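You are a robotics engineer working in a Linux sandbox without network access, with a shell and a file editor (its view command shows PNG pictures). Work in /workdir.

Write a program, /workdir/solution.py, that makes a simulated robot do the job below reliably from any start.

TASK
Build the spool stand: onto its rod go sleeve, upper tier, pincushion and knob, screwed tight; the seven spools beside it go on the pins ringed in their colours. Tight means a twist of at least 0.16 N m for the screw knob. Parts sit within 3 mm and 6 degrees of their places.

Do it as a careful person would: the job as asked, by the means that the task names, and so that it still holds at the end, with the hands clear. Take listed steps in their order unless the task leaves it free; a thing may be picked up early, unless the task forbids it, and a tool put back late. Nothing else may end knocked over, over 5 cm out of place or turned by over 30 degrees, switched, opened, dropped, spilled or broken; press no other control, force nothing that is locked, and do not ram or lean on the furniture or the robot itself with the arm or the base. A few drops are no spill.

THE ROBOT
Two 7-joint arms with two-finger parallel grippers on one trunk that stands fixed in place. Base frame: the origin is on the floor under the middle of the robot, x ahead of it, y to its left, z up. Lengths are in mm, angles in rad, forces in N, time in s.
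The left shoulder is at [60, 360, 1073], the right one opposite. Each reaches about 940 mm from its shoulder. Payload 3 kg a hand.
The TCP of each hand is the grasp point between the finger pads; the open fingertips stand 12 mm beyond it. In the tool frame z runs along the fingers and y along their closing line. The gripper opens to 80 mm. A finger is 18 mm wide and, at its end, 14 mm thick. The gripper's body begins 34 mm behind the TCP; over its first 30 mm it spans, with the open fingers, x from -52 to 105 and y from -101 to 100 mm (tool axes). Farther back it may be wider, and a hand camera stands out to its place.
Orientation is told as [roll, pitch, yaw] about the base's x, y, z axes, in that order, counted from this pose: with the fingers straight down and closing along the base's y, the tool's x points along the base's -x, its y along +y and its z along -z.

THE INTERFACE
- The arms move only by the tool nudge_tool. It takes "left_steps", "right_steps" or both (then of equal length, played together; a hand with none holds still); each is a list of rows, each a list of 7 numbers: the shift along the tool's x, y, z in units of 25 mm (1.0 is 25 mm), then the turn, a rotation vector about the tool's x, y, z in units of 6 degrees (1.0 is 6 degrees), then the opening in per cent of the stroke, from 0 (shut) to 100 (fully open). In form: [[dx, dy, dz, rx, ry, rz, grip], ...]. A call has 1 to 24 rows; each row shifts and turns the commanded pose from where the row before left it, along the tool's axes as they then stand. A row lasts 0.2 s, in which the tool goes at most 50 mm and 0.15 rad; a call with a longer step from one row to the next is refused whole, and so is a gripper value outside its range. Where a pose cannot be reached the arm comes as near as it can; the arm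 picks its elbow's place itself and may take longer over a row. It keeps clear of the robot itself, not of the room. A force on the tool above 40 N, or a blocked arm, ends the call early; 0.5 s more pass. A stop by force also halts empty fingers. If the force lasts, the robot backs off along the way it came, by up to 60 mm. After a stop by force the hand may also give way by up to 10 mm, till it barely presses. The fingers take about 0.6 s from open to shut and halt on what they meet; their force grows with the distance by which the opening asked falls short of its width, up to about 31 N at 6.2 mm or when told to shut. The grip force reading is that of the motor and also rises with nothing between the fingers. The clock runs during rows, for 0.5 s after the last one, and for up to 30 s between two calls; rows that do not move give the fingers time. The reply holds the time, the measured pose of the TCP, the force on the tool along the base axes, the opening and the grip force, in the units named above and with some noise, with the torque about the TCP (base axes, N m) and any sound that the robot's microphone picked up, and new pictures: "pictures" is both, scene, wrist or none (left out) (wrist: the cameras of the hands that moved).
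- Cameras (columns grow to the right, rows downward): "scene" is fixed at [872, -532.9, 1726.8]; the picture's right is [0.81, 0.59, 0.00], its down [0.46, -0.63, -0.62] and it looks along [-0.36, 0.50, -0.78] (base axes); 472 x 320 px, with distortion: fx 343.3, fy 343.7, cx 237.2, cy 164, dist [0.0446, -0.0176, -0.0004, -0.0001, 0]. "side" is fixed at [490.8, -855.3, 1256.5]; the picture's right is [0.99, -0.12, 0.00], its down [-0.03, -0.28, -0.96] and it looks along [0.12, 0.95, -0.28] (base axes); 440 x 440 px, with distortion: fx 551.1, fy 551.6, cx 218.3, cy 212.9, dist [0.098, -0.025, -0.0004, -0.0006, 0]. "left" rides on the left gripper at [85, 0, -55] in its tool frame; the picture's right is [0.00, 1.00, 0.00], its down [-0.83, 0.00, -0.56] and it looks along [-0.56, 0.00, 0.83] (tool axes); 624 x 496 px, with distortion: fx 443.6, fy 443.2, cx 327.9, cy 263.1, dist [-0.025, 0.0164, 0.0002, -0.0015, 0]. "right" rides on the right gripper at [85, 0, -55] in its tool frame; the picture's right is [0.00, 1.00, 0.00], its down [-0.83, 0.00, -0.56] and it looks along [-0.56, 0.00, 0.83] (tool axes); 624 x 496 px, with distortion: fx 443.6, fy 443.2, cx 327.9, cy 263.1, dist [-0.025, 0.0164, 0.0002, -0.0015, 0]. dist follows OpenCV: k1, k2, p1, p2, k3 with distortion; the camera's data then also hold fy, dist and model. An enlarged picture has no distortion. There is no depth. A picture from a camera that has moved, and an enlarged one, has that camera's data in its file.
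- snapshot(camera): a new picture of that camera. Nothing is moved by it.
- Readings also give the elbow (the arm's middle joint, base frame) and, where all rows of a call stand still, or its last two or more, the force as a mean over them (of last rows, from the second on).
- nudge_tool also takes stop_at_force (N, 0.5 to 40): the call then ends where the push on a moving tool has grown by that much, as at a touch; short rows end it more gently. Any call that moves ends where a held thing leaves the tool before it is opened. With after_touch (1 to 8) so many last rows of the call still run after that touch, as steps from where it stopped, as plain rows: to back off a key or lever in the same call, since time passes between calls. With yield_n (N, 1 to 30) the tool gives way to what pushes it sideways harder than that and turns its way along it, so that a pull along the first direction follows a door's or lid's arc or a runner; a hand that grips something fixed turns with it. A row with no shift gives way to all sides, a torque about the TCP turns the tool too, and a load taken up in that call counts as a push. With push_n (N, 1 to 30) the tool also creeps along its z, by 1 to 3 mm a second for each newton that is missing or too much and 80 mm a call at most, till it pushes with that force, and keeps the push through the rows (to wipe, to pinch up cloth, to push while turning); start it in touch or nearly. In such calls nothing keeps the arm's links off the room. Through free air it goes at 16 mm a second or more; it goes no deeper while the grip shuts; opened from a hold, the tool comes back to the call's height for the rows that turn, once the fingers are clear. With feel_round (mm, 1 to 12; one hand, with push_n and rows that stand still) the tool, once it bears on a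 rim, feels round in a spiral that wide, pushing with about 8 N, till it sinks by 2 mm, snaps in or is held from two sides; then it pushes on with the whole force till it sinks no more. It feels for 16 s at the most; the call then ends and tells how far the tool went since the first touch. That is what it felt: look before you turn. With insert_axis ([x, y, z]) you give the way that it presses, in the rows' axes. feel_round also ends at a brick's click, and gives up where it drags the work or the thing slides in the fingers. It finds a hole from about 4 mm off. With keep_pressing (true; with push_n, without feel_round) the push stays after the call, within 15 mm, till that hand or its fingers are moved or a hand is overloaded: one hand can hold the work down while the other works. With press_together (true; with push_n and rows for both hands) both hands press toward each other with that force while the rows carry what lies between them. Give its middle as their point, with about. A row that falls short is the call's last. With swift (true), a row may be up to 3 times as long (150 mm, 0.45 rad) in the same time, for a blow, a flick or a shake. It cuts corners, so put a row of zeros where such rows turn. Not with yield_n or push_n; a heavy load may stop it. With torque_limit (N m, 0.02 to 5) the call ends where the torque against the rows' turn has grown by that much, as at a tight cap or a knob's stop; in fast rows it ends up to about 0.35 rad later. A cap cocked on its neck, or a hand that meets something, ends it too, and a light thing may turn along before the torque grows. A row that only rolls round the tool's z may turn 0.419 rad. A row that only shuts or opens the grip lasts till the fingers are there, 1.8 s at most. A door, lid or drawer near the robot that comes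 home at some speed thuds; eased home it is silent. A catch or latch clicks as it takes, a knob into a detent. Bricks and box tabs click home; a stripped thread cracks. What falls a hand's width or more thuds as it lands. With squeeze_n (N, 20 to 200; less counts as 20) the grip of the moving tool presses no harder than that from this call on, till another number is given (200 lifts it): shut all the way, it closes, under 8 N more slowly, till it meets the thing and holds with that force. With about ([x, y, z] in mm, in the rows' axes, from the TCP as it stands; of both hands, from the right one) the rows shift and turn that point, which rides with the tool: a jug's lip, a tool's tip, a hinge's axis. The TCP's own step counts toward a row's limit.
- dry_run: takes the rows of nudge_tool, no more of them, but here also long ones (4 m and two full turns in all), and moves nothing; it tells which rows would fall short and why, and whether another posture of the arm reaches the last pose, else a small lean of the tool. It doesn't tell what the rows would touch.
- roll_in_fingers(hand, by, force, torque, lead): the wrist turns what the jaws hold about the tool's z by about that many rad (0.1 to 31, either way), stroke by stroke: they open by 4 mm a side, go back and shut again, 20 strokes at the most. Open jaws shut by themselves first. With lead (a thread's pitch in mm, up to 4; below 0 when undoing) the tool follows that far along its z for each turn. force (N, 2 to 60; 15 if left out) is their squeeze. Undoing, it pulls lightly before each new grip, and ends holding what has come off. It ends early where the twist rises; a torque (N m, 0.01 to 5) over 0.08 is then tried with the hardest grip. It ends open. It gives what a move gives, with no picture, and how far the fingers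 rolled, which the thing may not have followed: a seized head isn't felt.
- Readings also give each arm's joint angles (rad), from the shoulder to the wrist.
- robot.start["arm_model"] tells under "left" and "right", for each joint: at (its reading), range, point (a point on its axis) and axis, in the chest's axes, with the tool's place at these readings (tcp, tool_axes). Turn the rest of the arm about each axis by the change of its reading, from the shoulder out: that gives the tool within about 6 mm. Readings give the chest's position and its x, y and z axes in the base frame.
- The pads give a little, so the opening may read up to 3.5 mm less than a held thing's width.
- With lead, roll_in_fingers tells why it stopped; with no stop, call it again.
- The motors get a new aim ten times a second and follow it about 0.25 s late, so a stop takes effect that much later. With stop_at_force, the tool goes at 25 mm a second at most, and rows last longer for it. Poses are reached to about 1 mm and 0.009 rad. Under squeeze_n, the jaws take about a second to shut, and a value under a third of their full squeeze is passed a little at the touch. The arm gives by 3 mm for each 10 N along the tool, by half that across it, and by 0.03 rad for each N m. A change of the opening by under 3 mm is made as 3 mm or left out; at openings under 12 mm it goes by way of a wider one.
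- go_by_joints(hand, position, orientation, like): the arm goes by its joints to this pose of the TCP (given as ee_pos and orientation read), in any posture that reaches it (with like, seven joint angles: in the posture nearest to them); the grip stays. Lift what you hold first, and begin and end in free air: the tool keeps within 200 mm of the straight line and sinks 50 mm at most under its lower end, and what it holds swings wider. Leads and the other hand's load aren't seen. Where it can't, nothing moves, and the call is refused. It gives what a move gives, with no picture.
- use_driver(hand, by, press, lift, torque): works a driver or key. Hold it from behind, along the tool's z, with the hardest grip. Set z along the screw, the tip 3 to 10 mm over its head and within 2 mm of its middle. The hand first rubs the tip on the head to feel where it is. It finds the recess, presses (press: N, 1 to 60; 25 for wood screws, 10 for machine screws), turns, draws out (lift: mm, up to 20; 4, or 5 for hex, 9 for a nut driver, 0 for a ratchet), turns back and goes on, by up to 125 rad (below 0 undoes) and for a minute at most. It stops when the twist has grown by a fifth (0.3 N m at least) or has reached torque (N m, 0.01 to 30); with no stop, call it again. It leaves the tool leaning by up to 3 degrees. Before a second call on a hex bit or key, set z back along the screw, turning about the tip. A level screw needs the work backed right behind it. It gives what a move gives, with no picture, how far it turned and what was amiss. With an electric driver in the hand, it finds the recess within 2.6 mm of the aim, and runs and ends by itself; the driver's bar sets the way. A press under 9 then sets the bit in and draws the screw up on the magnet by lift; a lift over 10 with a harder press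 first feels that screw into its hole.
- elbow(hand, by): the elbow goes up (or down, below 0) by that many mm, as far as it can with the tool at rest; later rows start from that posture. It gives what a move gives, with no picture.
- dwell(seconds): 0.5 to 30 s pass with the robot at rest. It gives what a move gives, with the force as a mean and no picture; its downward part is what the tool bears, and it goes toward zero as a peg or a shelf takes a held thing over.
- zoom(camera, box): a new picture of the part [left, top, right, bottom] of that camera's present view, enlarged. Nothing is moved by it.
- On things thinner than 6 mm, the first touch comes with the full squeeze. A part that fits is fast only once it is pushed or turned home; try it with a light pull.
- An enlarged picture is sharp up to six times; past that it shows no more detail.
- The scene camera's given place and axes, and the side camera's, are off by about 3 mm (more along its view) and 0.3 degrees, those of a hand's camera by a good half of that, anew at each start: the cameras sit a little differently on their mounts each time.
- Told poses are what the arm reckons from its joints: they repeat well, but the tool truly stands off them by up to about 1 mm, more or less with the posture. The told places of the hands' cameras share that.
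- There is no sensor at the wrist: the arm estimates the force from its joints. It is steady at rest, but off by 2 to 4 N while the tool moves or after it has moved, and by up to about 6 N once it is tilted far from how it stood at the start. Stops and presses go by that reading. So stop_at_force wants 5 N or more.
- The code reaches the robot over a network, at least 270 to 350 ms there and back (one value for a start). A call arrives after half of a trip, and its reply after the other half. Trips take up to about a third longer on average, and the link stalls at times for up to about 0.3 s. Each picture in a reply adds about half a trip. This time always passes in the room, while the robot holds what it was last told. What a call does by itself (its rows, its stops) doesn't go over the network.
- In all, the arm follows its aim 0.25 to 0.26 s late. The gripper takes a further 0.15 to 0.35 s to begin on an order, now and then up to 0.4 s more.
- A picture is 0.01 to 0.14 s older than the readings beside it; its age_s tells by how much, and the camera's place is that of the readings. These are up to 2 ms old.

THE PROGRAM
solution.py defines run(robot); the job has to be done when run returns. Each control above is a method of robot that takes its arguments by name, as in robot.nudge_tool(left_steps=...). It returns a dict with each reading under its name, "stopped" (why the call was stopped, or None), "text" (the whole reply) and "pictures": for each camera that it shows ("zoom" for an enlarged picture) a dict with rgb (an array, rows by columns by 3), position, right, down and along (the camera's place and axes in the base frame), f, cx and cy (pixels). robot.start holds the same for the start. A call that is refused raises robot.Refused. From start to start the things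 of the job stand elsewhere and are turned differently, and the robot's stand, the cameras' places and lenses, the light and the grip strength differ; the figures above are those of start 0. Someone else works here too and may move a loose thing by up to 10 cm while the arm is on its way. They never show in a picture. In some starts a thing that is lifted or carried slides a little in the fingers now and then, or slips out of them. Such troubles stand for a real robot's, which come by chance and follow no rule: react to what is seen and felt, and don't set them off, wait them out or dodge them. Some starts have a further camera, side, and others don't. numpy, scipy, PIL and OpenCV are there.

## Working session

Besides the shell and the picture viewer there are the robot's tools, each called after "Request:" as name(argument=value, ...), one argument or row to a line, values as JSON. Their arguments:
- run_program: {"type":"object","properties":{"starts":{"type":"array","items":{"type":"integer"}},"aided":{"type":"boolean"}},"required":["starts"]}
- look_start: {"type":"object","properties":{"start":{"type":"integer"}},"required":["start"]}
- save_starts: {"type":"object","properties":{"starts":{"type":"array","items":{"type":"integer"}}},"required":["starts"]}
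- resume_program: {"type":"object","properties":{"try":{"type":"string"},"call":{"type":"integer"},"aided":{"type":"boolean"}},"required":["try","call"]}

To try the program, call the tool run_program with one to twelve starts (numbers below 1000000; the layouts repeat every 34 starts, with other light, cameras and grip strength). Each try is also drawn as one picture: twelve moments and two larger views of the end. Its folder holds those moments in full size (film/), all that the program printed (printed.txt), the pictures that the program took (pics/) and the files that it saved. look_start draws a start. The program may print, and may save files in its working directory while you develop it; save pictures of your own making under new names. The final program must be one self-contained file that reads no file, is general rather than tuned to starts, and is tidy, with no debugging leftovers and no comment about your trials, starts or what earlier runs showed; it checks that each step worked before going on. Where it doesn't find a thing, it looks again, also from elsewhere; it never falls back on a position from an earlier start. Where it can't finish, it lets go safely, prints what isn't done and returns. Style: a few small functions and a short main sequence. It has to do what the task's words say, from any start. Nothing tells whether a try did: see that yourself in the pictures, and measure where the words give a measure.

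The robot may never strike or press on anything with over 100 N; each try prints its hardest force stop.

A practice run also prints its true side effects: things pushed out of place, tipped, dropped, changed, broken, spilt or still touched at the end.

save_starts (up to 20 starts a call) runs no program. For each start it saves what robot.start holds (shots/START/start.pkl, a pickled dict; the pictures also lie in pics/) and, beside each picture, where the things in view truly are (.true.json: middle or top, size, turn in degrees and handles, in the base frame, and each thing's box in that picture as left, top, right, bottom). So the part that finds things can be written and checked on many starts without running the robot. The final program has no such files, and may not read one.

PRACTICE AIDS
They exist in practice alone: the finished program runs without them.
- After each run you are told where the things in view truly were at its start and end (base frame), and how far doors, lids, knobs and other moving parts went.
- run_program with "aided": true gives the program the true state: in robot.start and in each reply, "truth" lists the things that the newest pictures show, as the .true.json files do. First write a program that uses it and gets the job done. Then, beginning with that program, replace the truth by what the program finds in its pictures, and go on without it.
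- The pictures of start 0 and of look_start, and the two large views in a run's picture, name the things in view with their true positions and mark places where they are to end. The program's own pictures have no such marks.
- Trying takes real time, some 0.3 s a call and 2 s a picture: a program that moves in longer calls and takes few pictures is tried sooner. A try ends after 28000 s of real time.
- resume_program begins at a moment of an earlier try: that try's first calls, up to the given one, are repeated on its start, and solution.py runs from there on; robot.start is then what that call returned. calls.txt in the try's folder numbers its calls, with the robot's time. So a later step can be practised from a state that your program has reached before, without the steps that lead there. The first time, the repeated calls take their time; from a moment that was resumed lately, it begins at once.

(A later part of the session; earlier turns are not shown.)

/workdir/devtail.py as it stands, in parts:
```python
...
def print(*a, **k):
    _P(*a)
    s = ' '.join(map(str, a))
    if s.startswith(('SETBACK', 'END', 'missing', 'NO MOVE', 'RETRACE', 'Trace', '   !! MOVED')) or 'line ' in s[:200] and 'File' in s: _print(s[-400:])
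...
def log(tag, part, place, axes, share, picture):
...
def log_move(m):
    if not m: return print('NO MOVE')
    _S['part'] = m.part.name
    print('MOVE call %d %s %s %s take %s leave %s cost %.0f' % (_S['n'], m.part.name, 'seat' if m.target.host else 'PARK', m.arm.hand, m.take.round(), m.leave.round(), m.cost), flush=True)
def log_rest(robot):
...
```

Request:
run_program(
  starts=[2,4,5,6,9,10,14,20,21,27,28,31],
  aided=true,
)

```text
start 2: the program ran to its end; ended at 998 s after 369 calls; force stops 0; side effects: none; picture: runs/017_start2/film.png
truly, at the start (base frame, mm): spool stand base middle [642.0, -70.0, 996.0], turned 83.0 degrees; brass sleeve middle [868.0, -73.0, 937.0], turned 48.0 degrees; upper tier middle [610.0, -246.0, 940.0], turned -90.0 degrees; pincushion middle [690.0, -438.0, 921.0], turned -147.0 degrees; red cotton spool middle [633.0, 185.0, 932.0], turned -161.0 degrees; blue cotton spool middle [714.0, 50.0, 932.0], turned 58.0 degrees; yellow cotton spool middle [657.0, 314.0, 932.0], turned 65.0 degrees; white cotton spool middle [828.0, 6.0, 932.0], turned -88.0 degrees; green cotton spool middle [650.0, 253.0, 932.0], turned 155.0 degrees; orange cotton spool middle [694.0, 107.0, 932.0], turned -174.0 degrees; purple cotton spool middle [834.0, 134.0, 932.0], turned -142.0 degrees; screw knob middle [794.0, -235.0, 919.0], turned 40.0 degrees; bobbin winder crank middle [825.0, 280.0, 961.0], turned to 0.0 degrees (shut 0.0, open 360.0); vacuum pump knob middle [920.0, 30.0, 1103.0], slid to -0.0 (shut 0.0, open 42.0); vacuum treat jar lid middle [918.0, 30.0, 1035.0], turned to -0.0 degrees (shut 0.0, open 100.0)
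truly, at the end (base frame, mm): spool stand base middle [602.0, -87.0, 996.0], turned 80.0 degrees; brass sleeve middle [603.0, -87.0, 961.0], turned 130.0 degrees; upper tier middle [602.0, -86.0, 1018.0], turned -159.0 degrees; pincushion middle [602.0, -87.0, 1059.0], turned -150.0 degrees; red cotton spool middle [575.0, -49.0, 956.0], turned -177.0 degrees; blue cotton spool middle [564.0, -114.0, 956.0], turned 79.0 degrees; yellow cotton spool middle [629.0, -125.0, 956.0], turned 21.0 degrees; white cotton spool middle [640.0, -59.0, 956.0], turned 143.0 degrees; green cotton spool middle [616.0, -122.0, 1018.0], turned 153.0 degrees; orange cotton spool middle [626.0, -57.0, 1018.0], turned -132.0 degrees; purple cotton spool middle [565.0, -81.0, 1018.0], turned -147.0 degrees; screw knob middle [602.0, -87.0, 1080.0], turned 46.0 degrees
truly, parts that move: bobbin winder crank turns from 0 (shut) to 360 (open) degrees: 0 at the start, 0 to 0 on the way, 0 at the end; vacuum pump knob slides from 0 (shut) to 42 (open) mm: -0 at the start, -0 to -0 on the way, -0 at the end; vacuum treat jar lid turns from 0 (shut) to 100 (open) degrees: -0 at the start, -0 to -0 on the way, -0 at the end; winder bobbin cup turns from 0 (shut) to 360 (open) degrees: 0 at the start, 0 to 0 on the way, 0 at the end; vacuum release button slides from 0 (shut) to 3 (open) mm: -0 at the start, -0 to -0 on the way, -0 at the end; tester contact slides from 0 (shut) to 22 (open) mm: -0 at the start, -0 to -0 on the way, -0 at the end; thread drawer slides from 0 (shut) to 361 (open) mm: 0 at the start, 0 to 0 on the way, 0 at the end
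RETRACE
SETBACK the base is not where it was
END calls 369 time 997.7 cpu 82

start 4: the program ran to its end; ended at 452 s after 215 calls; force stops 0; side effects: none; picture: runs/017_start4/film.png
truly, at the start (base frame, mm): spool stand base middle [724.0, 31.0, 996.0], turned -121.0 degrees; brass sleeve middle [585.0, -164.0, 937.0], turned 2.0 degrees; upper tier middle [715.0, -135.0, 940.0], turned -90.0 degrees; pincushion middle [655.0, -268.0, 921.0], turned 87.0 degrees; red cotton spool middle [584.0, 209.0, 932.0], turned 38.0 degrees; blue cotton spool middle [674.0, 167.0, 932.0], turned -178.0 degrees; yellow cotton spool middle [640.0, 302.0, 932.0], turned 128.0 degrees; white cotton spool middle [788.0, 194.0, 932.0], turned -73.0 degrees; green cotton spool middle [739.0, 400.0, 932.0], turned -119.0 degrees; orange cotton spool middle [588.0, 36.0, 932.0], turned 46.0 degrees; purple cotton spool middle [662.0, 233.0, 932.0], turned -21.0 degrees; screw knob middle [591.0, -314.0, 919.0], turned 82.0 degrees; tester contact middle [860.0, -166.0, 943.0], slid to -0.0 (shut 0.0, open 22.0); thread reel middle [870.0, -280.0, 936.0], turned -90.0 degrees; press stud middle [865.0, -325.0, 918.0], turned -90.0 degrees; cell tester middle [880.0, -130.0, 926.0], turned -90.0 degrees
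truly, at the end (base frame, mm): spool stand base middle [724.0, 31.0, 996.0], turned -121.0 degrees; brass sleeve middle [724.0, 31.0, 961.0], turned 8.0 degrees; upper tier middle [724.0, 31.0, 1018.0], turned -143.0 degrees; pincushion middle [655.0, -268.0, 921.0], turned 87.0 degrees; red cotton spool middle [736.0, -15.0, 956.0], turned 67.0 degrees; blue cotton spool middle [770.0, 42.0, 956.0], turned 176.0 degrees; yellow cotton spool middle [713.0, 76.0, 956.0], turned 128.0 degrees; white cotton spool middle [678.0, 19.0, 956.0], turned -73.0 degrees; green cotton spool middle [744.0, 263.0, 925.0], turned -178.0 degrees; orange cotton spool middle [588.0, 36.0, 932.0], turned 46.0 degrees; purple cotton spool middle [662.0, 233.0, 932.0], turned -21.0 degrees; screw knob middle [591.0, -314.0, 919.0], turned 82.0 degrees
truly, parts that move: tester contact slides from 0 (shut) to 22 (open) mm: -0 at the start, -0 to -0 on the way, -0 at the end; bobbin winder crank turns from 0 (shut) to 360 (open) degrees: 0 at the start, 0 to 0 on the way, 0 at the end; vacuum pump knob slides from 0 (shut) to 42 (open) mm: -0 at the start, -0 to -0 on the way, -0 at the end; winder bobbin cup turns from 0 (shut) to 360 (open) degrees: 0 at the start, 0 to 0 on the way, 0 at the end; vacuum treat jar lid turns from 0 (shut) to 100 (open) degrees: -0 at the start, -0 to -0 on the way, -0 at the end; vacuum release button slides from 0 (shut) to 3 (open) mm: -0 at the start, -0 to -0 on the way, -0 at the end; thread drawer slides from 0 (shut) to 361 (open) mm: 0 at the start, 0 to 0 on the way, 0 at the end
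SETBACK the left arm was held up on its way
missing {'green spool'}
END calls 215 time 451.8 cpu 49

start 5: the program ran to its end; ended at 992 s after 366 calls; force stops 0; side effects: none; picture: runs/017_start5/film.png
truly, at the start (base frame, mm): spool stand base middle [777.0, -75.0, 996.0], turned 178.0 degrees; brass sleeve middle [663.0, -85.0, 937.0], turned 171.0 degrees; upper tier middle [623.0, -224.0, 940.0], turned 2.0 degrees; pincushion middle [745.0, -249.0, 921.0], turned 114.0 degrees; red cotton spool middle [635.0, 11.0, 932.0], turned 12.0 degrees; blue cotton spool middle [807.0, 35.0, 932.0], turned 32.0 degrees; yellow cotton spool middle [629.0, 256.0, 932.0], turned -96.0 degrees; white cotton spool middle [756.0, 101.0, 932.0], turned -116.0 degrees; green cotton spool middle [812.0, 160.0, 932.0], turned 159.0 degrees; orange cotton spool middle [574.0, -10.0, 932.0], turned 11.0 degrees; purple cotton spool middle [654.0, 74.0, 932.0], turned 70.0 degrees; screw knob middle [602.0, -127.0, 919.0], turned 48.0 degrees; bobbin winder crank middle [825.0, 280.0, 961.0], turned to 0.0 degrees (shut 0.0, open 360.0); tester contact middle [860.0, -266.0, 943.0], slid to -0.0 (shut 0.0, open 22.0); winder bobbin cup middle [895.0, 245.0, 958.0], turned to 0.0 degrees (shut 0.0, open 360.0)
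truly, at the end (base frame, mm): spool stand base middle [738.0, -90.0, 996.0], turned -154.0 degrees; brass sleeve middle [738.0, -91.0, 961.0], turned 169.0 degrees; upper tier middle [738.0, -90.0, 1018.0], turned -31.0 degrees; pincushion middle [738.0, -91.0, 1059.0], turned 119.0 degrees; red cotton spool middle [723.0, -134.0, 956.0], turned 64.0 degrees; blue cotton spool middle [782.0, -106.0, 956.0], turned 135.0 degrees; yellow cotton spool middle [753.0, -45.0, 956.0], turned -117.0 degrees; white cotton spool middle [694.0, -75.0, 956.0], turned -111.0 degrees; green cotton spool middle [757.0, -58.0, 1018.0], turned 73.0 degrees; orange cotton spool middle [700.0, -90.0, 1018.0], turned 15.0 degrees; purple cotton spool middle [755.0, -124.0, 1018.0], turned 60.0 degrees; screw knob middle [738.0, -90.0, 1080.0], turned 53.0 degrees
truly, parts that move: bobbin winder crank turns from 0 (shut) to 360 (open) degrees: 0 at the start, 0 to 0 on the way, 0 at the end; tester contact slides from 0 (shut) to 22 (open) mm: -0 at the start, -0 to -0 on the way, -0 at the end; winder bobbin cup turns from 0 (shut) to 360 (open) degrees: 0 at the start, 0 to 0 on the way, 0 at the end; vacuum pump knob slides from 0 (shut) to 42 (open) mm: -0 at the start, -0 to -0 on the way, -0 at the end; vacuum treat jar lid turns from 0 (shut) to 100 (open) degrees: -0 at the start, -0 to -0 on the way, -0 at the end; vacuum release button slides from 0 (shut) to 3 (open) mm: -0 at the start, -0 to -0 on the way, -0 at the end; bulb cupboard door turns from 0 (shut) to 92 (open) degrees: 0 at the start, 0 to 0 on the way, 0 at the end; thread drawer slides from 0 (shut) to 361 (open) mm: 0 at the start, 0 to 0 on the way, 0 at the end
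SETBACK the red spool is not where it was
END calls 366 time 991.2 cpu 93

start 6: the program ran to its end; ended at 953 s after 377 calls; force stops 0; side effects: none; picture: runs/017_start6/film.png
truly, at the start (base frame, mm): spool stand base middle [725.0, -118.0, 996.0], turned 89.0 degrees; brass sleeve middle [595.0, -268.0, 937.0], turned 112.0 degrees; upper tier middle [693.0, -268.0, 940.0], turned 95.0 degrees; pincushion middle [547.0, -16.0, 921.0], turned 5.0 degrees; red cotton spool middle [665.0, 111.0, 932.0], turned 88.0 degrees; blue cotton spool middle [774.0, -15.0, 932.0], turned 166.0 degrees; yellow cotton spool middle [633.0, 58.0, 932.0], turned -164.0 degrees; white cotton spool middle [865.0, -101.0, 932.0], turned -16.0 degrees; green cotton spool middle [749.0, 133.0, 932.0], turned -171.0 degrees; orange cotton spool middle [591.0, -122.0, 932.0], turned 102.0 degrees; purple cotton spool middle [713.0, 15.0, 932.0], turned 129.0 degrees; screw knob middle [629.0, -423.0, 919.0], turned 158.0 degrees; tester contact middle [860.0, -266.0, 943.0], slid to -0.0 (shut 0.0, open 22.0); thread reel middle [870.0, -380.0, 936.0], turned -90.0 degrees; cell tester middle [880.0, -230.0, 926.0], turned -90.0 degrees; press stud middle [865.0, -425.0, 918.0], turned -90.0 degrees
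truly, at the end (base frame, mm): spool stand base middle [722.0, -120.0, 996.0], turned 86.0 degrees; brass sleeve middle [722.0, -120.0, 961.0], turned 110.0 degrees; upper tier middle [722.0, -120.0, 1018.0], turned 76.0 degrees; pincushion middle [722.0, -120.0, 1059.0], turned 1.0 degrees; red cotton spool middle [691.0, -85.0, 956.0], turned 86.0 degrees; blue cotton spool middle [688.0, -151.0, 956.0], turned 126.0 degrees; yellow cotton spool middle [753.0, -156.0, 956.0], turned -85.0 degrees; white cotton spool middle [757.0, -89.0, 956.0], turned -78.0 degrees; green cotton spool middle [686.0, -112.0, 1018.0], turned -177.0 degrees; orange cotton spool middle [732.0, -156.0, 1018.0], turned 74.0 degrees; purple cotton spool middle [748.0, -92.0, 1018.0], turned 121.0 degrees; screw knob middle [722.0, -120.0, 1080.0], turned 162.0 degrees
truly, parts that move: tester contact slides from 0 (shut) to 22 (open) mm: -0 at the start, -0 to -0 on the way, -0 at the end; bobbin winder crank turns from 0 (shut) to 360 (open) degrees: 0 at the start, 0 to 0 on the way, 0 at the end; winder bobbin cup turns from 0 (shut) to 360 (open) degrees: 0 at the start, 0 to 0 on the way, 0 at the end; vacuum pump knob slides from 0 (shut) to 42 (open) mm: -0 at the start, -0 to -0 on the way, -0 at the end; vacuum treat jar lid turns from 0 (shut) to 100 (open) degrees: -0 at the start, -0 to -0 on the way, -0 at the end; vacuum release button slides from 0 (shut) to 3 (open) mm: -0 at the start, -0 to -0 on the way, -0 at the end; thread drawer slides from 0 (shut) to 361 (open) mm: 0 at the start, 0 to 0 on the way, 0 at the end
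SETBACK the left arm was held up on its way
END calls 377 time 952.7 cpu 63

start 9: the program ran to its end; ended at 819 s after 319 calls; force stops 0; side effects: none; picture: runs/017_start9/film.png
truly, at the start (base frame, mm): spool stand base middle [803.0, -115.0, 996.0], turned -160.0 degrees; brass sleeve middle [633.0, -423.0, 937.0], turned -48.0 degrees; upper tier middle [791.0, -308.0, 940.0], turned 91.0 degrees; pincushion middle [639.0, -232.0, 921.0], turned 91.0 degrees; red cotton spool middle [642.0, -8.0, 932.0], turned 89.0 degrees; blue cotton spool middle [711.0, 6.0, 932.0], turned -179.0 degrees; yellow cotton spool middle [639.0, 175.0, 932.0], turned 163.0 degrees; white cotton spool middle [830.0, 61.0, 932.0], turned 177.0 degrees; green cotton spool middle [677.0, 106.0, 932.0], turned -132.0 degrees; orange cotton spool middle [632.0, -68.0, 932.0], turned 2.0 degrees; purple cotton spool middle [740.0, 86.0, 932.0], turned 169.0 degrees; screw knob middle [669.0, -348.0, 919.0], turned 44.0 degrees
truly, at the end (base frame, mm): spool stand base middle [760.0, -112.0, 996.0], turned -165.0 degrees; brass sleeve middle [760.0, -112.0, 961.0], turned -52.0 degrees; upper tier middle [759.0, -112.0, 1018.0], turned 78.0 degrees; pincushion middle [760.0, -112.0, 1059.0], turned 86.0 degrees; red cotton spool middle [737.0, -152.0, 956.0], turned 61.0 degrees; blue cotton spool middle [800.0, -136.0, 956.0], turned -80.0 degrees; yellow cotton spool middle [783.0, -72.0, 956.0], turned 158.0 degrees; white cotton spool middle [719.0, -89.0, 956.0], turned 163.0 degrees; green cotton spool middle [723.0, -104.0, 1018.0], turned -139.0 degrees; orange cotton spool middle [771.0, -148.0, 1018.0], turned -19.0 degrees;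 purple cotton spool middle [784.0, -84.0, 1018.0], turned -165.0 degrees; screw knob middle [760.0, -112.0, 1080.0], turned 39.0 degrees
truly, parts that move: bobbin winder crank turns from 0 (shut) to 360 (open) degrees: 0 at the start, 0 to 0 on the way, 0 at the end; winder bobbin cup turns from 0 (shut) to 360 (open) degrees: 0 at the start, 0 to 0 on the way, 0 at the end; vacuum pump knob slides from 0 (shut) to 42 (open) mm: -0 at the start, -0 to -0 on the way, -0 at the end; vacuum treat jar lid turns from 0 (shut) to 100 (open) degrees: -0 at the start, -0 to -0 on the way, -0 at the end; vacuum release button slides from 0 (shut) to 3 (open) mm: -0 at the start, -0 to -0 on the way, -0 at the end; tester contact slides from 0 (shut) to 22 (open) mm: -0 at the start, -0 to -0 on the way, -0 at the end; thread drawer slides from 0 (shut) to 361 (open) mm: 0 at the start, 0 to 0 on the way, 0 at the end
END calls 319 time 818.3 cpu 49

start 10: the program ran to its end; ended at 67 s after 32 calls; force stops 0; side effects: none; picture: runs/017_start10/film.png
truly, at the start (base frame, mm): spool stand base middle [707.0, 38.0, 996.0], turned -85.0 degrees; brass sleeve middle [603.0, 37.0, 937.0], turned 180.0 degrees; upper tier middle [649.0, -139.0, 940.0], turned -109.0 degrees; pincushion middle [667.0, -266.0, 921.0], turned 69.0 degrees; red cotton spool middle [652.0, 262.0, 932.0], turned -90.0 degrees; blue cotton spool middle [823.0, 135.0, 932.0], turned 49.0 degrees; yellow cotton spool middle [579.0, 291.0, 932.0], turned 83.0 degrees; white cotton spool middle [922.0, 233.0, 932.0], turned 117.0 degrees; green cotton spool middle [682.0, 352.0, 932.0], turned -64.0 degrees; orange cotton spool middle [638.0, 150.0, 932.0], turned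 -136.0 degrees; purple cotton spool middle [796.0, 258.0, 932.0], turned -167.0 degrees; screw knob middle [562.0, 90.0, 919.0], turned 84.0 degrees; tester contact middle [860.0, -166.0, 943.0], slid to -0.0 (shut 0.0, open 22.0); thread reel middle [870.0, -280.0, 936.0], turned -90.0 degrees; cell tester middle [880.0, -130.0, 926.0], turned -90.0 degrees; press stud middle [865.0, -325.0, 918.0], turned -90.0 degrees
truly, at the end (base frame, mm): spool stand base middle [707.0, 38.0, 996.0], turned -85.0 degrees; brass sleeve middle [603.0, 37.0, 937.0], turned 180.0 degrees; upper tier middle [649.0, -139.0, 940.0], turned -109.0 degrees; pincushion middle [667.0, -266.0, 921.0], turned 69.0 degrees; red cotton spool middle [652.0, 262.0, 932.0], turned -90.0 degrees; blue cotton spool middle [823.0, 135.0, 932.0], turned 49.0 degrees; yellow cotton spool middle [579.0, 291.0, 932.0], turned 83.0 degrees; white cotton spool middle [922.0, 233.0, 932.0], turned 117.0 degrees; green cotton spool middle [682.0, 352.0, 932.0], turned -64.0 degrees; orange cotton spool middle [638.0, 150.0, 932.0], turned -136.0 degrees; purple cotton spool middle [796.0, 258.0, 932.0], turned -167.0 degrees; screw knob middle [562.0, 90.0, 919.0], turned 84.0 degrees
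truly, parts that move: tester contact slides from 0 (shut) to 22 (open) mm: -0 at the start, -0 to -0 on the way, -0 at the end; bobbin winder crank turns from 0 (shut) to 360 (open) degrees: 0 at the start, 0 to 0 on the way, 0 at the end; vacuum pump knob slides from 0 (shut) to 42 (open) mm: -0 at the start, -0 to -0 on the way, -0 at the end; vacuum treat jar lid turns from 0 (shut) to 100 (open) degrees: -0 at the start, -0 to -0 on the way, -0 at the end; vacuum release button slides from 0 (shut) to 3 (open) mm: -0 at the start, -0 to -0 on the way, -0 at the end
missing {'knob'}
END calls 32 time 66.8 cpu 9

start 14: the program ran to its end; ended at 810 s after 363 calls; force stops 0; side effects: none; picture: runs/017_start14/film.png
truly, at the start (base frame, mm): spool stand base middle [779.0, -12.0, 996.0], turned -1.0 degrees; brass sleeve middle [659.0, -292.0, 937.0], turned 167.0 degrees; upper tier middle [776.0, -258.0, 940.0], turned 101.0 degrees; pincushion middle [663.0, -161.0, 921.0], turned -2.0 degrees; red cotton spool middle [636.0, 183.0, 932.0], turned -80.0 degrees; blue cotton spool middle [659.0, 4.0, 932.0], turned -170.0 degrees; yellow cotton spool middle [641.0, 318.0, 932.0], turned 164.0 degrees; white cotton spool middle [789.0, 113.0, 932.0], turned -126.0 degrees; green cotton spool middle [700.0, 202.0, 932.0], turned -28.0 degrees; orange cotton spool middle [716.0, 108.0, 932.0], turned 158.0 degrees; purple cotton spool middle [826.0, 219.0, 932.0], turned 101.0 degrees; screw knob middle [765.0, -126.0, 919.0], turned -69.0 degrees; tester contact middle [910.0, -216.0, 943.0], slid to -0.0 (shut 0.0, open 22.0); thread reel middle [920.0, -330.0, 936.0], turned -90.0 degrees; cell tester middle [930.0, -180.0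, 926.0], turned -90.0 degrees; press stud middle [915.0, -375.0, 918.0], turned -90.0 degrees
truly, at the end (base frame, mm): spool stand base middle [740.0, -31.0, 996.0], turned -1.0 degrees; brass sleeve middle [739.0, -32.0, 961.0], turned 168.0 degrees; upper tier middle [739.0, -31.0, 1018.0], turned 93.0 degrees; pincushion middle [663.0, -161.0, 921.0], turned -2.0 degrees; red cotton spool middle [773.0, 1.0, 956.0], turned -83.0 degrees; blue cotton spool middle [707.0, 2.0, 956.0], turned 165.0 degrees; yellow cotton spool middle [706.0, -64.0, 956.0], turned 164.0 degrees; white cotton spool middle [772.0, -66.0, 956.0], turned -58.0 degrees; green cotton spool middle [692.0, 241.0, 925.0], turned 18.0 degrees; orange cotton spool middle [760.0, -63.0, 1018.0], turned -67.0 degrees; purple cotton spool middle [757.0, 3.0, 1018.0], turned -26.0 degrees; screw knob middle [765.0, -126.0, 919.0], turned -69.0 degrees
truly, parts that move: tester contact slides from 0 (shut) to 22 (open) mm: -0 at the start, -0 to -0 on the way, -0 at the end; bobbin winder crank turns from 0 (shut) to 360 (open) degrees: 0 at the start, 0 to 0 on the way, 0 at the end; vacuum pump knob slides from 0 (shut) to 42 (open) mm: -0 at the start, -0 to -0 on the way, -0 at the end; vacuum treat jar lid turns from 0 (shut) to 100 (open) degrees: -0 at the start, -0 to -0 on the way, -0 at the end; winder bobbin cup turns from 0 (shut) to 360 (open) degrees: 0 at the start, 0 to 0 on the way, 0 at the end; vacuum release button slides from 0 (shut) to 3 (open) mm: -0 at the start, -0 to -0 on the way, -0 at the end; thread drawer slides from 0 (shut) to 361 (open) mm: 0 at the start, 0 to 0 on the way, 0 at the end
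SETBACK the red spool is not in the fingers
SETBACK the red spool is not where it was
SETBACK the left arm was held up on its way
missing {'green spool'}
END calls 363 time 809.5 cpu 120

start 20: the program ran to its end; ended at 273 s after 121 calls; force stops 0; side effects: none; picture: runs/017_start20/film.png
truly, at the start (base frame, mm): spool stand base middle [725.0, -122.0, 996.0], turned -2.0 degrees; brass sleeve middle [864.0, -186.0, 937.0], turned 5.0 degrees; upper tier middle [746.0, -272.0, 940.0], turned -84.0 degrees; pincushion middle [627.0, -295.0, 921.0], turned -92.0 degrees; red cotton spool middle [637.0, 82.0, 932.0], turned 168.0 degrees; blue cotton spool middle [852.0, -129.0, 932.0], turned 20.0 degrees; yellow cotton spool middle [800.0, 244.0, 932.0], turned 135.0 degrees; white cotton spool middle [801.0, 88.0, 932.0], turned 86.0 degrees; green cotton spool middle [908.0, 95.0, 932.0], turned 130.0 degrees; orange cotton spool middle [654.0, 12.0, 932.0], turned 158.0 degrees; purple cotton spool middle [742.0, 32.0, 932.0], turned 94.0 degrees; screw knob middle [731.0, -395.0, 919.0], turned 75.0 degrees; bobbin winder crank middle [875.0, 230.0, 961.0], turned to 0.0 degrees (shut 0.0, open 360.0)
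truly, at the end (base frame, mm): spool stand base middle [725.0, -122.0, 996.0], turned -2.0 degrees; brass sleeve middle [725.0, -122.0, 961.0], turned 58.0 degrees; upper tier middle [746.0, -272.0, 940.0], turned -84.0 degrees; pincushion middle [627.0, -295.0, 921.0], turned -92.0 degrees; red cotton spool middle [759.0, -90.0, 956.0], turned 162.0 degrees; blue cotton spool middle [666.0, 182.0, 932.0], turned -32.0 degrees; yellow cotton spool middle [800.0, 244.0, 932.0], turned 135.0 degrees; white cotton spool middle [758.0, -156.0, 956.0], turned 176.0 degrees; green cotton spool middle [908.0, 95.0, 932.0], turned 130.0 degrees; orange cotton spool middle [654.0, 12.0, 932.0], turned 158.0 degrees; purple cotton spool middle [742.0, 32.0, 932.0], turned 94.0 degrees; screw knob middle [731.0, -395.0, 919.0], turned 75.0 degrees
truly, parts that move: bobbin winder crank turns from 0 (shut) to 360 (open) degrees: 0 at the start, 0 to 0 on the way, 0 at the end; vacuum pump knob slides from 0 (shut) to 42 (open) mm: -0 at the start, -0 to -0 on the way, -0 at the end; vacuum treat jar lid turns from 0 (shut) to 100 (open) degrees: -0 at the start, -0 to -0 on the way, -0 at the end; winder bobbin cup turns from 0 (shut) to 360 (open) degrees: 0 at the start, 0 to 0 on the way, 0 at the end; vacuum release button slides from 0 (shut) to 3 (open) mm: -0 at the start, -0 to -0 on the way, -0 at the end; tester contact slides from 0 (shut) to 22 (open) mm: -0 at the start, -0 to -0 on the way, -0 at the end; thread drawer slides from 0 (shut) to 361 (open) mm: 0 at the start, 0 to 0 on the way, 0 at the end
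NO MOVE
END calls 121 time 272.5 cpu 25

start 21: the program ran to its end; ended at 504 s after 224 calls; force stops 1, the hardest at 66 N; side effects: none; picture: runs/017_start21/film.png
truly, at the start (base frame, mm): spool stand base middle [504.0, 408.0, 996.0], turned 125.0 degrees; brass sleeve middle [409.0, 476.0, 937.0], turned 25.0 degrees; upper tier middle [639.0, 313.0, 940.0], turned -48.0 degrees; pincushion middle [698.0, 171.0, 921.0], turned 5.0 degrees; red cotton spool middle [383.0, 513.0, 932.0], turned 144.0 degrees; blue cotton spool middle [575.0, 593.0, 932.0], turned 53.0 degrees; yellow cotton spool middle [304.0, 528.0, 932.0], turned -64.0 degrees; white cotton spool middle [512.0, 579.0, 932.0], turned 57.0 degrees; green cotton spool middle [252.0, 691.0, 932.0], turned -55.0 degrees; orange cotton spool middle [339.0, 468.0, 932.0], turned 83.0 degrees; purple cotton spool middle [407.0, 611.0, 932.0], turned -67.0 degrees; screw knob middle [713.0, 395.0, 919.0], turned -21.0 degrees; vacuum pump knob middle [629.0, 672.0, 1103.0], slid to -0.0 (shut 0.0, open 42.0); vacuum treat jar lid middle [628.0, 671.0, 1035.0], turned to -0.0 degrees (shut 0.0, open 100.0); vacuum release button middle [656.0, 645.0, 1035.0], slid to -0.0 (shut 0.0, open 3.0); vacuum treat jar middle [634.0, 677.0, 969.0], turned -45.0 degrees
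truly, at the end (base frame, mm): spool stand base middle [537.0, 415.0, 996.0], turned 125.0 degrees; brass sleeve middle [537.0, 416.0, 961.0], turned 16.0 degrees; upper tier middle [639.0, 313.0, 940.0], turned -48.0 degrees; pincushion middle [698.0, 171.0, 921.0], turned 5.0 degrees; red cotton spool middle [492.0, 423.0, 956.0], turned -35.0 degrees; blue cotton spool middle [575.0, 593.0, 932.0], turned 53.0 degrees; yellow cotton spool middle [584.0, 407.0, 956.0], turned -101.0 degrees; white cotton spool middle [545.0, 461.0, 956.0], turned 12.0 degrees; green cotton spool middle [252.0, 691.0, 932.0], turned -55.0 degrees; orange cotton spool middle [339.0, 468.0, 932.0], turned 83.0 degrees; purple cotton spool middle [407.0, 611.0, 932.0], turned -67.0 degrees; screw knob middle [713.0, 395.0, 919.0], turned -21.0 degrees; vacuum pump knob middle [629.0, 672.0, 1103.0], slid to -0.0 (shut 0.0, open 42.0); vacuum release button middle [656.0, 645.0, 1035.0], slid to -0.0 (shut 0.0, open 3.0); vacuum treat jar lid middle [628.0, 671.0, 1035.0], turned to -0.0 degrees (shut 0.0, open 100.0)
truly, parts that move: vacuum pump knob slides from 0 (shut) to 42 (open) mm: -0 at the start, -0 to -0 on the way, -0 at the end; vacuum treat jar lid turns from 0 (shut) to 100 (open) degrees: -0 at the start, -0 to -0 on the way, -0 at the end; vacuum release button slides from 0 (shut) to 3 (open) mm: -0 at the start, -0 to -0 on the way, -0 at the end; bobbin winder crank turns from 0 (shut) to 360 (open) degrees: 0 at the start, 0 to 0 on the way, 0 at the end; winder bobbin cup turns from 0 (shut) to 360 (open) degrees: 0 at the start, 0 to 0 on the way, 0 at the end; tester contact slides from 0 (shut) to 22 (open) mm: -0 at the start, -0 to -0 on the way, -0 at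 the end
   !! MOVED base [483.0, 371.0, 996.0] -> [537.0, 415.0, 996.0] tilt 0 call 55
SETBACK the left arm was held up on its way
NO MOVE
END calls 224 time 504.0 cpu 68

start 27: the program ran to its end; ended at 1787 s after 662 calls; force stops 0; side effects: none; picture: runs/017_start27/film.png
truly, at the start (base frame, mm): spool stand base middle [753.0, -125.0, 996.0], turned -104.0 degrees; brass sleeve middle [618.0, -203.0, 937.0], turned 123.0 degrees; upper tier middle [712.0, -292.0, 940.0], turned -97.0 degrees; pincushion middle [713.0, -435.0, 921.0], turned 10.0 degrees; red cotton spool middle [607.0, 136.0, 932.0], turned 81.0 degrees; blue cotton spool middle [871.0, -129.0, 932.0], turned 5.0 degrees; yellow cotton spool middle [669.0, 140.0, 932.0], turned 149.0 degrees; white cotton spool middle [817.0, 24.0, 932.0], turned 52.0 degrees; green cotton spool middle [818.0, 154.0, 932.0], turned -52.0 degrees; orange cotton spool middle [632.0, 58.0, 932.0], turned 168.0 degrees; purple cotton spool middle [710.0, 37.0, 932.0], turned 119.0 degrees; screw knob middle [621.0, -103.0, 919.0], turned 11.0 degrees; bobbin winder crank middle [875.0, 230.0, 961.0], turned to 0.0 degrees (shut 0.0, open 360.0); winder bobbin cup middle [945.0, 195.0, 958.0], turned to 0.0 degrees (shut 0.0, open 360.0); tester contact middle [910.0, -316.0, 943.0], slid to -0.0 (shut 0.0, open 22.0); vacuum pump knob middle [970.0, -20.0, 1103.0], slid to -0.0 (shut 0.0, open 42.0)
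truly, at the end (base frame, mm): spool stand base middle [748.0, -129.0, 996.0], turned -108.0 degrees; brass sleeve middle [748.0, -129.0, 961.0], turned 120.0 degrees; upper tier middle [747.0, -129.0, 1018.0], turned -157.0 degrees; pincushion middle [747.0, -129.0, 1059.0], turned 5.0 degrees; red cotton spool middle [768.0, -171.0, 956.0], turned 151.0 degrees; blue cotton spool middle [789.0, -108.0, 956.0], turned -45.0 degrees; yellow cotton spool middle [727.0, -88.0, 956.0], turned 145.0 degrees; white cotton spool middle [706.0, -150.0, 956.0], turned 47.0 degrees; green cotton spool middle [762.0, -163.0, 1018.0], turned -5.0 degrees; orange cotton spool middle [770.0, -98.0, 1018.0], turned -167.0 degrees; purple cotton spool middle [710.0, -125.0, 1018.0], turned 113.0 degrees; screw knob middle [748.0, -129.0, 1080.0], turned 7.0 degrees
truly, parts that move: bobbin winder crank turns from 0 (shut) to 360 (open) degrees: 0 at the start, 0 to 0 on the way, 0 at the end; winder bobbin cup turns from 0 (shut) to 360 (open) degrees: 0 at the start, 0 to 0 on the way, 0 at the end; tester contact slides from 0 (shut) to 22 (open) mm: -0 at the start, -0 to -0 on the way, -0 at the end; vacuum pump knob slides from 0 (shut) to 42 (open) mm: -0 at the start, -0 to -0 on the way, -0 at the end; vacuum treat jar lid turns from 0 (shut) to 100 (open) degrees: -0 at the start, -0 to -0 on the way, -0 at the end; vacuum release button slides from 0 (shut) to 3 (open) mm: -0 at the start, -0 to -0 on the way, -0 at the end; thread drawer slides from 0 (shut) to 361 (open) mm: -0 at the start, -0 to -0 on the way, -0 at the end
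SETBACK the base is not where it was
SETBACK the base is not where it was
SETBACK the base is not where it was
SETBACK the base is not where it was
SETBACK the base is not where it was
SETBACK the base is not where it was
SETBACK the base is not where it was
END calls 662 time 1785.8 cpu 256

start 28: the program ran to its end; ended at 1074 s after 393 calls; force stops 0; side effects: none; picture: runs/017_start28/film.png
truly, at the start (base frame, mm): spool stand base middle [690.0, -120.0, 996.0], turned -90.0 degrees; brass sleeve middle [586.0, -160.0, 937.0], turned -53.0 degrees; upper tier middle [723.0, -297.0, 940.0], turned -132.0 degrees; pincushion middle [760.0, -449.0, 921.0], turned 112.0 degrees; red cotton spool middle [574.0, -30.0, 932.0], turned 10.0 degrees; blue cotton spool middle [795.0, -69.0, 932.0], turned -116.0 degrees; yellow cotton spool middle [685.0, 49.0, 932.0], turned 147.0 degrees; white cotton spool middle [807.0, 55.0, 932.0], turned 41.0 degrees; green cotton spool middle [670.0, 148.0, 932.0], turned -10.0 degrees; orange cotton spool middle [582.0, -103.0, 932.0], turned -137.0 degrees; purple cotton spool middle [615.0, 76.0, 932.0], turned 125.0 degrees; screw knob middle [816.0, -135.0, 919.0], turned -136.0 degrees; bobbin winder crank middle [825.0, 230.0, 961.0], turned to 0.0 degrees (shut 0.0, open 360.0); vacuum pump knob middle [920.0, -20.0, 1103.0], slid to -0.0 (shut 0.0, open 42.0); vacuum treat jar lid middle [918.0, -20.0, 1035.0], turned to -0.0 degrees (shut 0.0, open 100.0); winder bobbin cup middle [895.0, 195.0, 958.0], turned to 0.0 degrees (shut 0.0, open 360.0)
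truly, at the end (base frame, mm): spool stand base middle [696.0, -69.0, 996.0], turned -91.0 degrees; brass sleeve middle [697.0, -69.0, 961.0], turned -40.0 degrees; upper tier middle [697.0, -69.0, 1018.0], turned -155.0 degrees; pincushion middle [697.0, -69.0, 1059.0], turned 111.0 degrees; red cotton spool middle [728.0, -102.0, 956.0], turned 99.0 degrees; blue cotton spool middle [729.0, -36.0, 956.0], turned 20.0 degrees; yellow cotton spool middle [664.0, -35.0, 956.0], turned 141.0 degrees; white cotton spool middle [663.0, -101.0, 956.0], turned 108.0 degrees; green cotton spool middle [713.0, -103.0, 1018.0], turned 80.0 degrees; orange cotton spool middle [719.0, -38.0, 1018.0], turned -52.0 degrees; purple cotton spool middle [658.0, -65.0, 1018.0], turned 125.0 degrees; screw knob middle [696.0, -69.0, 1080.0], turned 135.0 degrees
truly, parts that move: bobbin winder crank turns from 0 (shut) to 360 (open) degrees: 0 at the start, 0 to 0 on the way, 0 at the end; vacuum pump knob slides from 0 (shut) to 42 (open) mm: -0 at the start, -0 to -0 on the way, -0 at the end; vacuum treat jar lid turns from 0 (shut) to 100 (open) degrees: -0 at the start, -0 to -0 on the way, -0 at the end; winder bobbin cup turns from 0 (shut) to 360 (open) degrees: 0 at the start, 0 to 0 on the way, 0 at the end; tester contact slides from 0 (shut) to 22 (open) mm: -0 at the start, -0 to -0 on the way, -0 at the end; vacuum release button slides from 0 (shut) to 3 (open) mm: -0 at the start, -0 to -0 on the way, -0 at the end; thread drawer slides from 0 (shut) to 361 (open) mm: 0 at the start, 0 to 0 on the way, 0 at the end
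SETBACK the knob is not where it was
RETRACE
SETBACK the left arm was held up on its way
END calls 393 time 1073.3 cpu 82

start 31: the program ran to its end; ended at 240 s after 94 calls; force stops 0; side effects: none; picture: runs/017_start31/film.png
truly, at the start (base frame, mm): spool stand base middle [792.0, -84.0, 996.0], turned 160.0 degrees; brass sleeve middle [698.0, -416.0, 937.0], turned 6.0 degrees; upper tier middle [746.0, -258.0, 940.0], turned -96.0 degrees; pincushion middle [630.0, -281.0, 921.0], turned 140.0 degrees; red cotton spool middle [636.0, 162.0, 932.0], turned -4.0 degrees; blue cotton spool middle [768.0, 66.0, 932.0], turned 86.0 degrees; yellow cotton spool middle [743.0, 267.0, 932.0], turned -141.0 degrees; white cotton spool middle [789.0, 134.0, 932.0], turned -24.0 degrees; green cotton spool middle [846.0, 204.0, 932.0], turned -13.0 degrees; orange cotton spool middle [622.0, -110.0, 932.0], turned -76.0 degrees; purple cotton spool middle [637.0, -1.0, 932.0], turned -126.0 degrees; screw knob middle [787.0, -358.0, 919.0], turned -46.0 degrees; bobbin winder crank middle [875.0, 230.0, 961.0], turned to 0.0 degrees (shut 0.0, open 360.0)
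truly, at the end (base frame, mm): spool stand base middle [832.0, -10.0, 996.0], turned 160.0 degrees; brass sleeve middle [832.0, -10.0, 961.0], turned 4.0 degrees; upper tier middle [746.0, -258.0, 940.0], turned -96.0 degrees; pincushion middle [630.0, -281.0, 921.0], turned 140.0 degrees; red cotton spool middle [636.0, 162.0, 932.0], turned -4.0 degrees; blue cotton spool middle [768.0, 66.0, 932.0], turned 86.0 degrees; yellow cotton spool middle [743.0, 267.0, 932.0], turned -141.0 degrees; white cotton spool middle [789.0, 134.0, 932.0], turned -24.0 degrees; green cotton spool middle [846.0, 204.0, 932.0], turned -13.0 degrees; orange cotton spool middle [622.0, -110.0, 932.0], turned -76.0 degrees; purple cotton spool middle [637.0, -1.0, 932.0], turned -126.0 degrees; screw knob middle [787.0, -358.0, 919.0], turned -46.0 degrees
truly, parts that move: bobbin winder crank turns from 0 (shut) to 360 (open) degrees: 0 at the start, 0 to 0 on the way, 0 at the end; vacuum pump knob slides from 0 (shut) to 42 (open) mm: -0 at the start, -0 to -0 on the way, -0 at the end; vacuum treat jar lid turns from 0 (shut) to 100 (open) degrees: -0 at the start, -0 to -0 on the way, -0 at the end; vacuum release button slides from 0 (shut) to 3 (open) mm: -0 at the start, -0 to -0 on the way, -0 at the end; tester contact slides from 0 (shut) to 22 (open) mm: -0 at the start, -0 to -0 on the way, -0 at the end
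SETBACK the base is not where it was
NO MOVE
END calls 94 time 239.3 cpu 46
```

```bash
cd /workdir
cat > sm.py <<'E'
import sys,re,glob
# sm.py RUN [ctx]: lines around trouble
ctx=int(sys.argv[2]) if len(sys.argv)>2 else 1
for f in sorted(glob.glob('runs/%s*/log.txt'%sys.argv[1])):
    L=[re.sub(r' +',' ',l.rstrip()).replace('[ ','[').replace('. ',' ').replace('.]',']') for l in open(f)]; out=[]; last=''
    for i,l in enumerate(L):
        if l.startswith('MOVE call'): last=l
        if l.startswith(('SETBACK','NO MOVE','RETRACE','missing','Trace',' !! MOVED')):
            if last: out.append('  '+last[5:110]); last=''
            out+=['    '+x[:135] for x in L[i-ctx:i] if not x.startswith(('MOVE','scene','SETB',' !! MOVED')) and ' way ' not in x and not l.startswith(' !!')]+['  '+l[:110]]
    print(f.split('/')[1]); print('\n'.join(out))
E
for s in 2 4 5 6 14 21 28 31; do python sm.py 017_start$s/ 1; done; python sm.py 017_start27 1 | head -12
```

```text
017_start27
  call 170 tier seat right take [709 -296 963 52 45] leave [747 -124 1041 -8 45] cost 4
     181 386s sight base at [752.1 -123.9 910 ] d [-1 0.3 0 ] tilt 0.0 share 0.00 err [-0.9 1.1 0 ] truetilt 0
  SETBACK the base is not where it was
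  call 219 tier seat right take [709 -297 963 52 45] leave [747 -124 1041 -8 45] cost 4
     230 521s sight base at [751.5 -123.6 910 ] d [-1.9 1 0 ] tilt 0.0 share 0.00 err [-1.5 1.4 -0 ] truetilt 0
  SETBACK the base is not where it was
  call 267 tier seat right take [710 -297 963 52 45] leave [747 -124 1041 -8 45] cost 4
     278 653s sight base at [751.9 -123.9 910 ] d [-1.5 0.7 0 ] tilt 0.0 share 0.00 err [-1.1 1.1 -0 ] truetilt 0
  SETBACK the base is not where it was
  call 316 tier seat right take [710 -299 963 52 45] leave [748 -124 1041 -8 45] cost 4
     327 785s sight base at [752.1 -123.9 910 ] d [-1.5 0.7 0 ] tilt 0.0 share 0.00 err [-0.9 1.1 -0 ] truetilt 0
```

```bash
cd /workdir && for s in 2 4 5 6 14 21 28 31; do python sm.py "017_start$s/." 1 2>&1; done | grep -v '^$'; grep -h ' way ' runs/017*/log.txt | awk '{print $4,$6,$8,$10}' | python -c "
import sys,numpy as np
a=np.loadtxt(sys.stdin); print(len(a),np.percentile(a,[0,1,50,90,99,100],axis=0).round(2))"; for s in 2 5 6 9 27 28; do grep twist runs/017_start$s/log.txt | grep -v stopped | awk '{printf "%s ",$2} END{print "idle",$3,$6,$7}'; done
```

```text
373 [[0.000e+00 0.000e+00 4.000e+00 1.000e-01]
 [0.000e+00 0.000e+00 5.392e+01 2.400e-01]
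 [1.000e-02 2.000e+00 2.000e+02 9.000e-01]
 [4.000e-02 3.000e+00 4.850e+02 9.900e-01]
 [1.400e-01 1.112e+01 4.860e+02 1.150e+00]
 [5.000e-01 2.600e+01 4.870e+02 1.180e+00]]
0.11 0.13 0.07 0.05 -0.03 0.08 0.1 0.22 0.22 0.27 0.33 idle 0.0 -86.3 1084.
0.07 0.25 0.25 0.16 0.19 0.37 idle 0.0 -89.4 1086.7]
0.26 0.11 0.16 0.28 0.26 0.12 0.02 0.23 0.25 0.28 0.52 idle 0.13 -119.1 1085.4]
-0.08 0.18 0.16 0.08 0.06 0.03 0.08 0.09 -0.1 -0.1 -0.3 -0.36 -0.27 -0.29 -0.18 -0.35 -0.15 -0.28 -0.23 -0.4 idle 0.0 -110.6 1085.6]
-0.25 0.02 0.16 0.07 0.09 0.04 0.09 0.07 0.11 0.36 idle 0.0 -129.7 1087.4]
0.22 0.24 0.32 0.21 0.36 0.43 0.47 idle 0.14 -69.2 1087.
```

```bash
cd /workdir && sed -i "s#glob.glob('runs/%s\*/log.txt'%sys.argv\[1\])#glob.glob('runs/%s/log.txt'%sys.argv[1])#" sm.py && for s in 2 4 5 6 14 21 28 31; do python sm.py "017_start$s" 1 2>&1; done | grep -v '^$'
```

```text
017_start2
  call 74 yellow spool seat left take [657 314 947 -142 10] leave [632 -126 971 -188 10] cost 6
     96 226s sight yellow spool at [631.7 -124.7 934 ] d [-0.5 0.3 0 ] tilt 0.0 share 0.75 err [-0.3 0.3 0.5] truetilt 0
  RETRACE
  call 168 tier seat right take [608 -250 963 68 45] leave [599 -88 1041 0 45] cost 4
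     179 406s sight base at [605 -88.1 910 ] d [0 0 0] tilt 0.0 share 0.00 err [2 -0.1 0 ] truetilt 0
  SETBACK the base is not where it was
017_start4
  call 173 green spool seat left take [740 402 947 -52 10] leave [747 0 1033 -52 10] cost 14
     !! text 183 heard: thud
  SETBACK the left arm was held up on its way
  missing {'green spool'}
017_start5
  call 138 red spool seat right take [635 11 947 15 10] leave [718 -136 971 22 10] cost 2
     141 336s sight red spool at [637 17.9 910 ] d [1.8 6.7 0 ] tilt 0.0 share 0.07 err [-82 -5.1 0.5] truetilt 0
  SETBACK the red spool is not where it was
017_start6
  call 102 white spool seat left take [593 -187 947 -60 20] leave [759 -85 971 -82 20] cost 8
     117 252s over white spool at [759.4 -85.6 934 ] d [-0.3 -0.3 -35.8] tilt 0.1 share 0.00
  SETBACK the left arm was held up on its way
017_start14
  call 113 red spool seat left take [637 182 947 -30 20] leave [773 2 971 -90 20] cost 2
     !! stopped 121 stopped in row 1 (left hand): the held thing left the tool; the commanded pose is now the measured one
  SETBACK the red spool is not in the fingers
  call 153 red spool seat left take [637 181 947 -45 20] leave [775 2 971 -90 20] cost 2
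     156 367s sight red spool at [641.7 179.5 910 ] d [4.4 -1.3 0 ] tilt 0.0 share 0.13 err [14.7 -84.5 0.5] truetilt 0
  SETBACK the red spool is not where it was
  call 322 green spool seat left take [701 202 947 0 30] leave [701 -34 1033 0 30] cost 2
     !! stopped 331 stopped in row 4 (left hand): the held thing left the tool; the commanded pose is now the measured one
  SETBACK the left arm was held up on its way
  missing {'green spool'}
017_start21
  call 51 sleeve PARK left take [409 477 956 -22 0] leave [557 502 956 22 0] cost 12
   !! MOVED base [483.0, 371.0, 996.0] -> [537.0, 415.0, 996.0] tilt 0 call 55
  call 70 sleeve seat left take [562 499 956 -30 -70] leave [489 371 980 0 -70] cost 9
     !! stopped 72 stopped in row 19 (left hand): the force on the tool passed its limit at 66 N (the readings are from after the stop); th
  SETBACK the left arm was held up on its way
  call 199 red spool seat left take [383 514 947 -142 10] leave [491 423 971 38 10] cost 5
  NO MOVE
017_start28
  call 32 knob PARK right take [818 -141 930 -75 -35] leave [600 -364 930 -75 -35] cost 17
     35 91s sight knob at [815.6 -134.7 910 ] d [-0.5 0.7 0 ] tilt 0.0 share 0.28 err [-0.4 0.3 0 ] truetilt 0
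  SETBACK the knob is not where it was
  call 117 blue spool seat right take [794 -69 947 30 10] leave [730 -35 971 165 10] cost 12
     138 309s sight blue spool at [729.8 -34.7 934 ] d [0.2 -0.1 0 ] tilt 0.0 share 0.75 err [-0.2 0.3 0.5] truetilt 0
  RETRACE
  call 163 yellow spool seat left take [684 49 947 -45 30] leave [662 -34 971 -45 30] cost 2
     !! stopped 170 stopped in row 5 (left hand): the held thing left the tool; the commanded pose is now the measured one
  SETBACK the left arm was held up on its way
017_start31
  call 32 base PARK right take [793 -84 1060 -15 20] leave [750 -80 1060 8 20] cost 1
     35 96s sight base at [799.3 -78.1 910 ] d [6.3 5.9 0 ] tilt 0.0 share 0.15 err [-32.7 -68.1 0 ] truetilt 0
  SETBACK the base is not where it was
  call 67 sleeve seat right take [698 -420 956 -112 -70] leave [830 -15 980 -112 -70] cost 10
  NO MOVE
```

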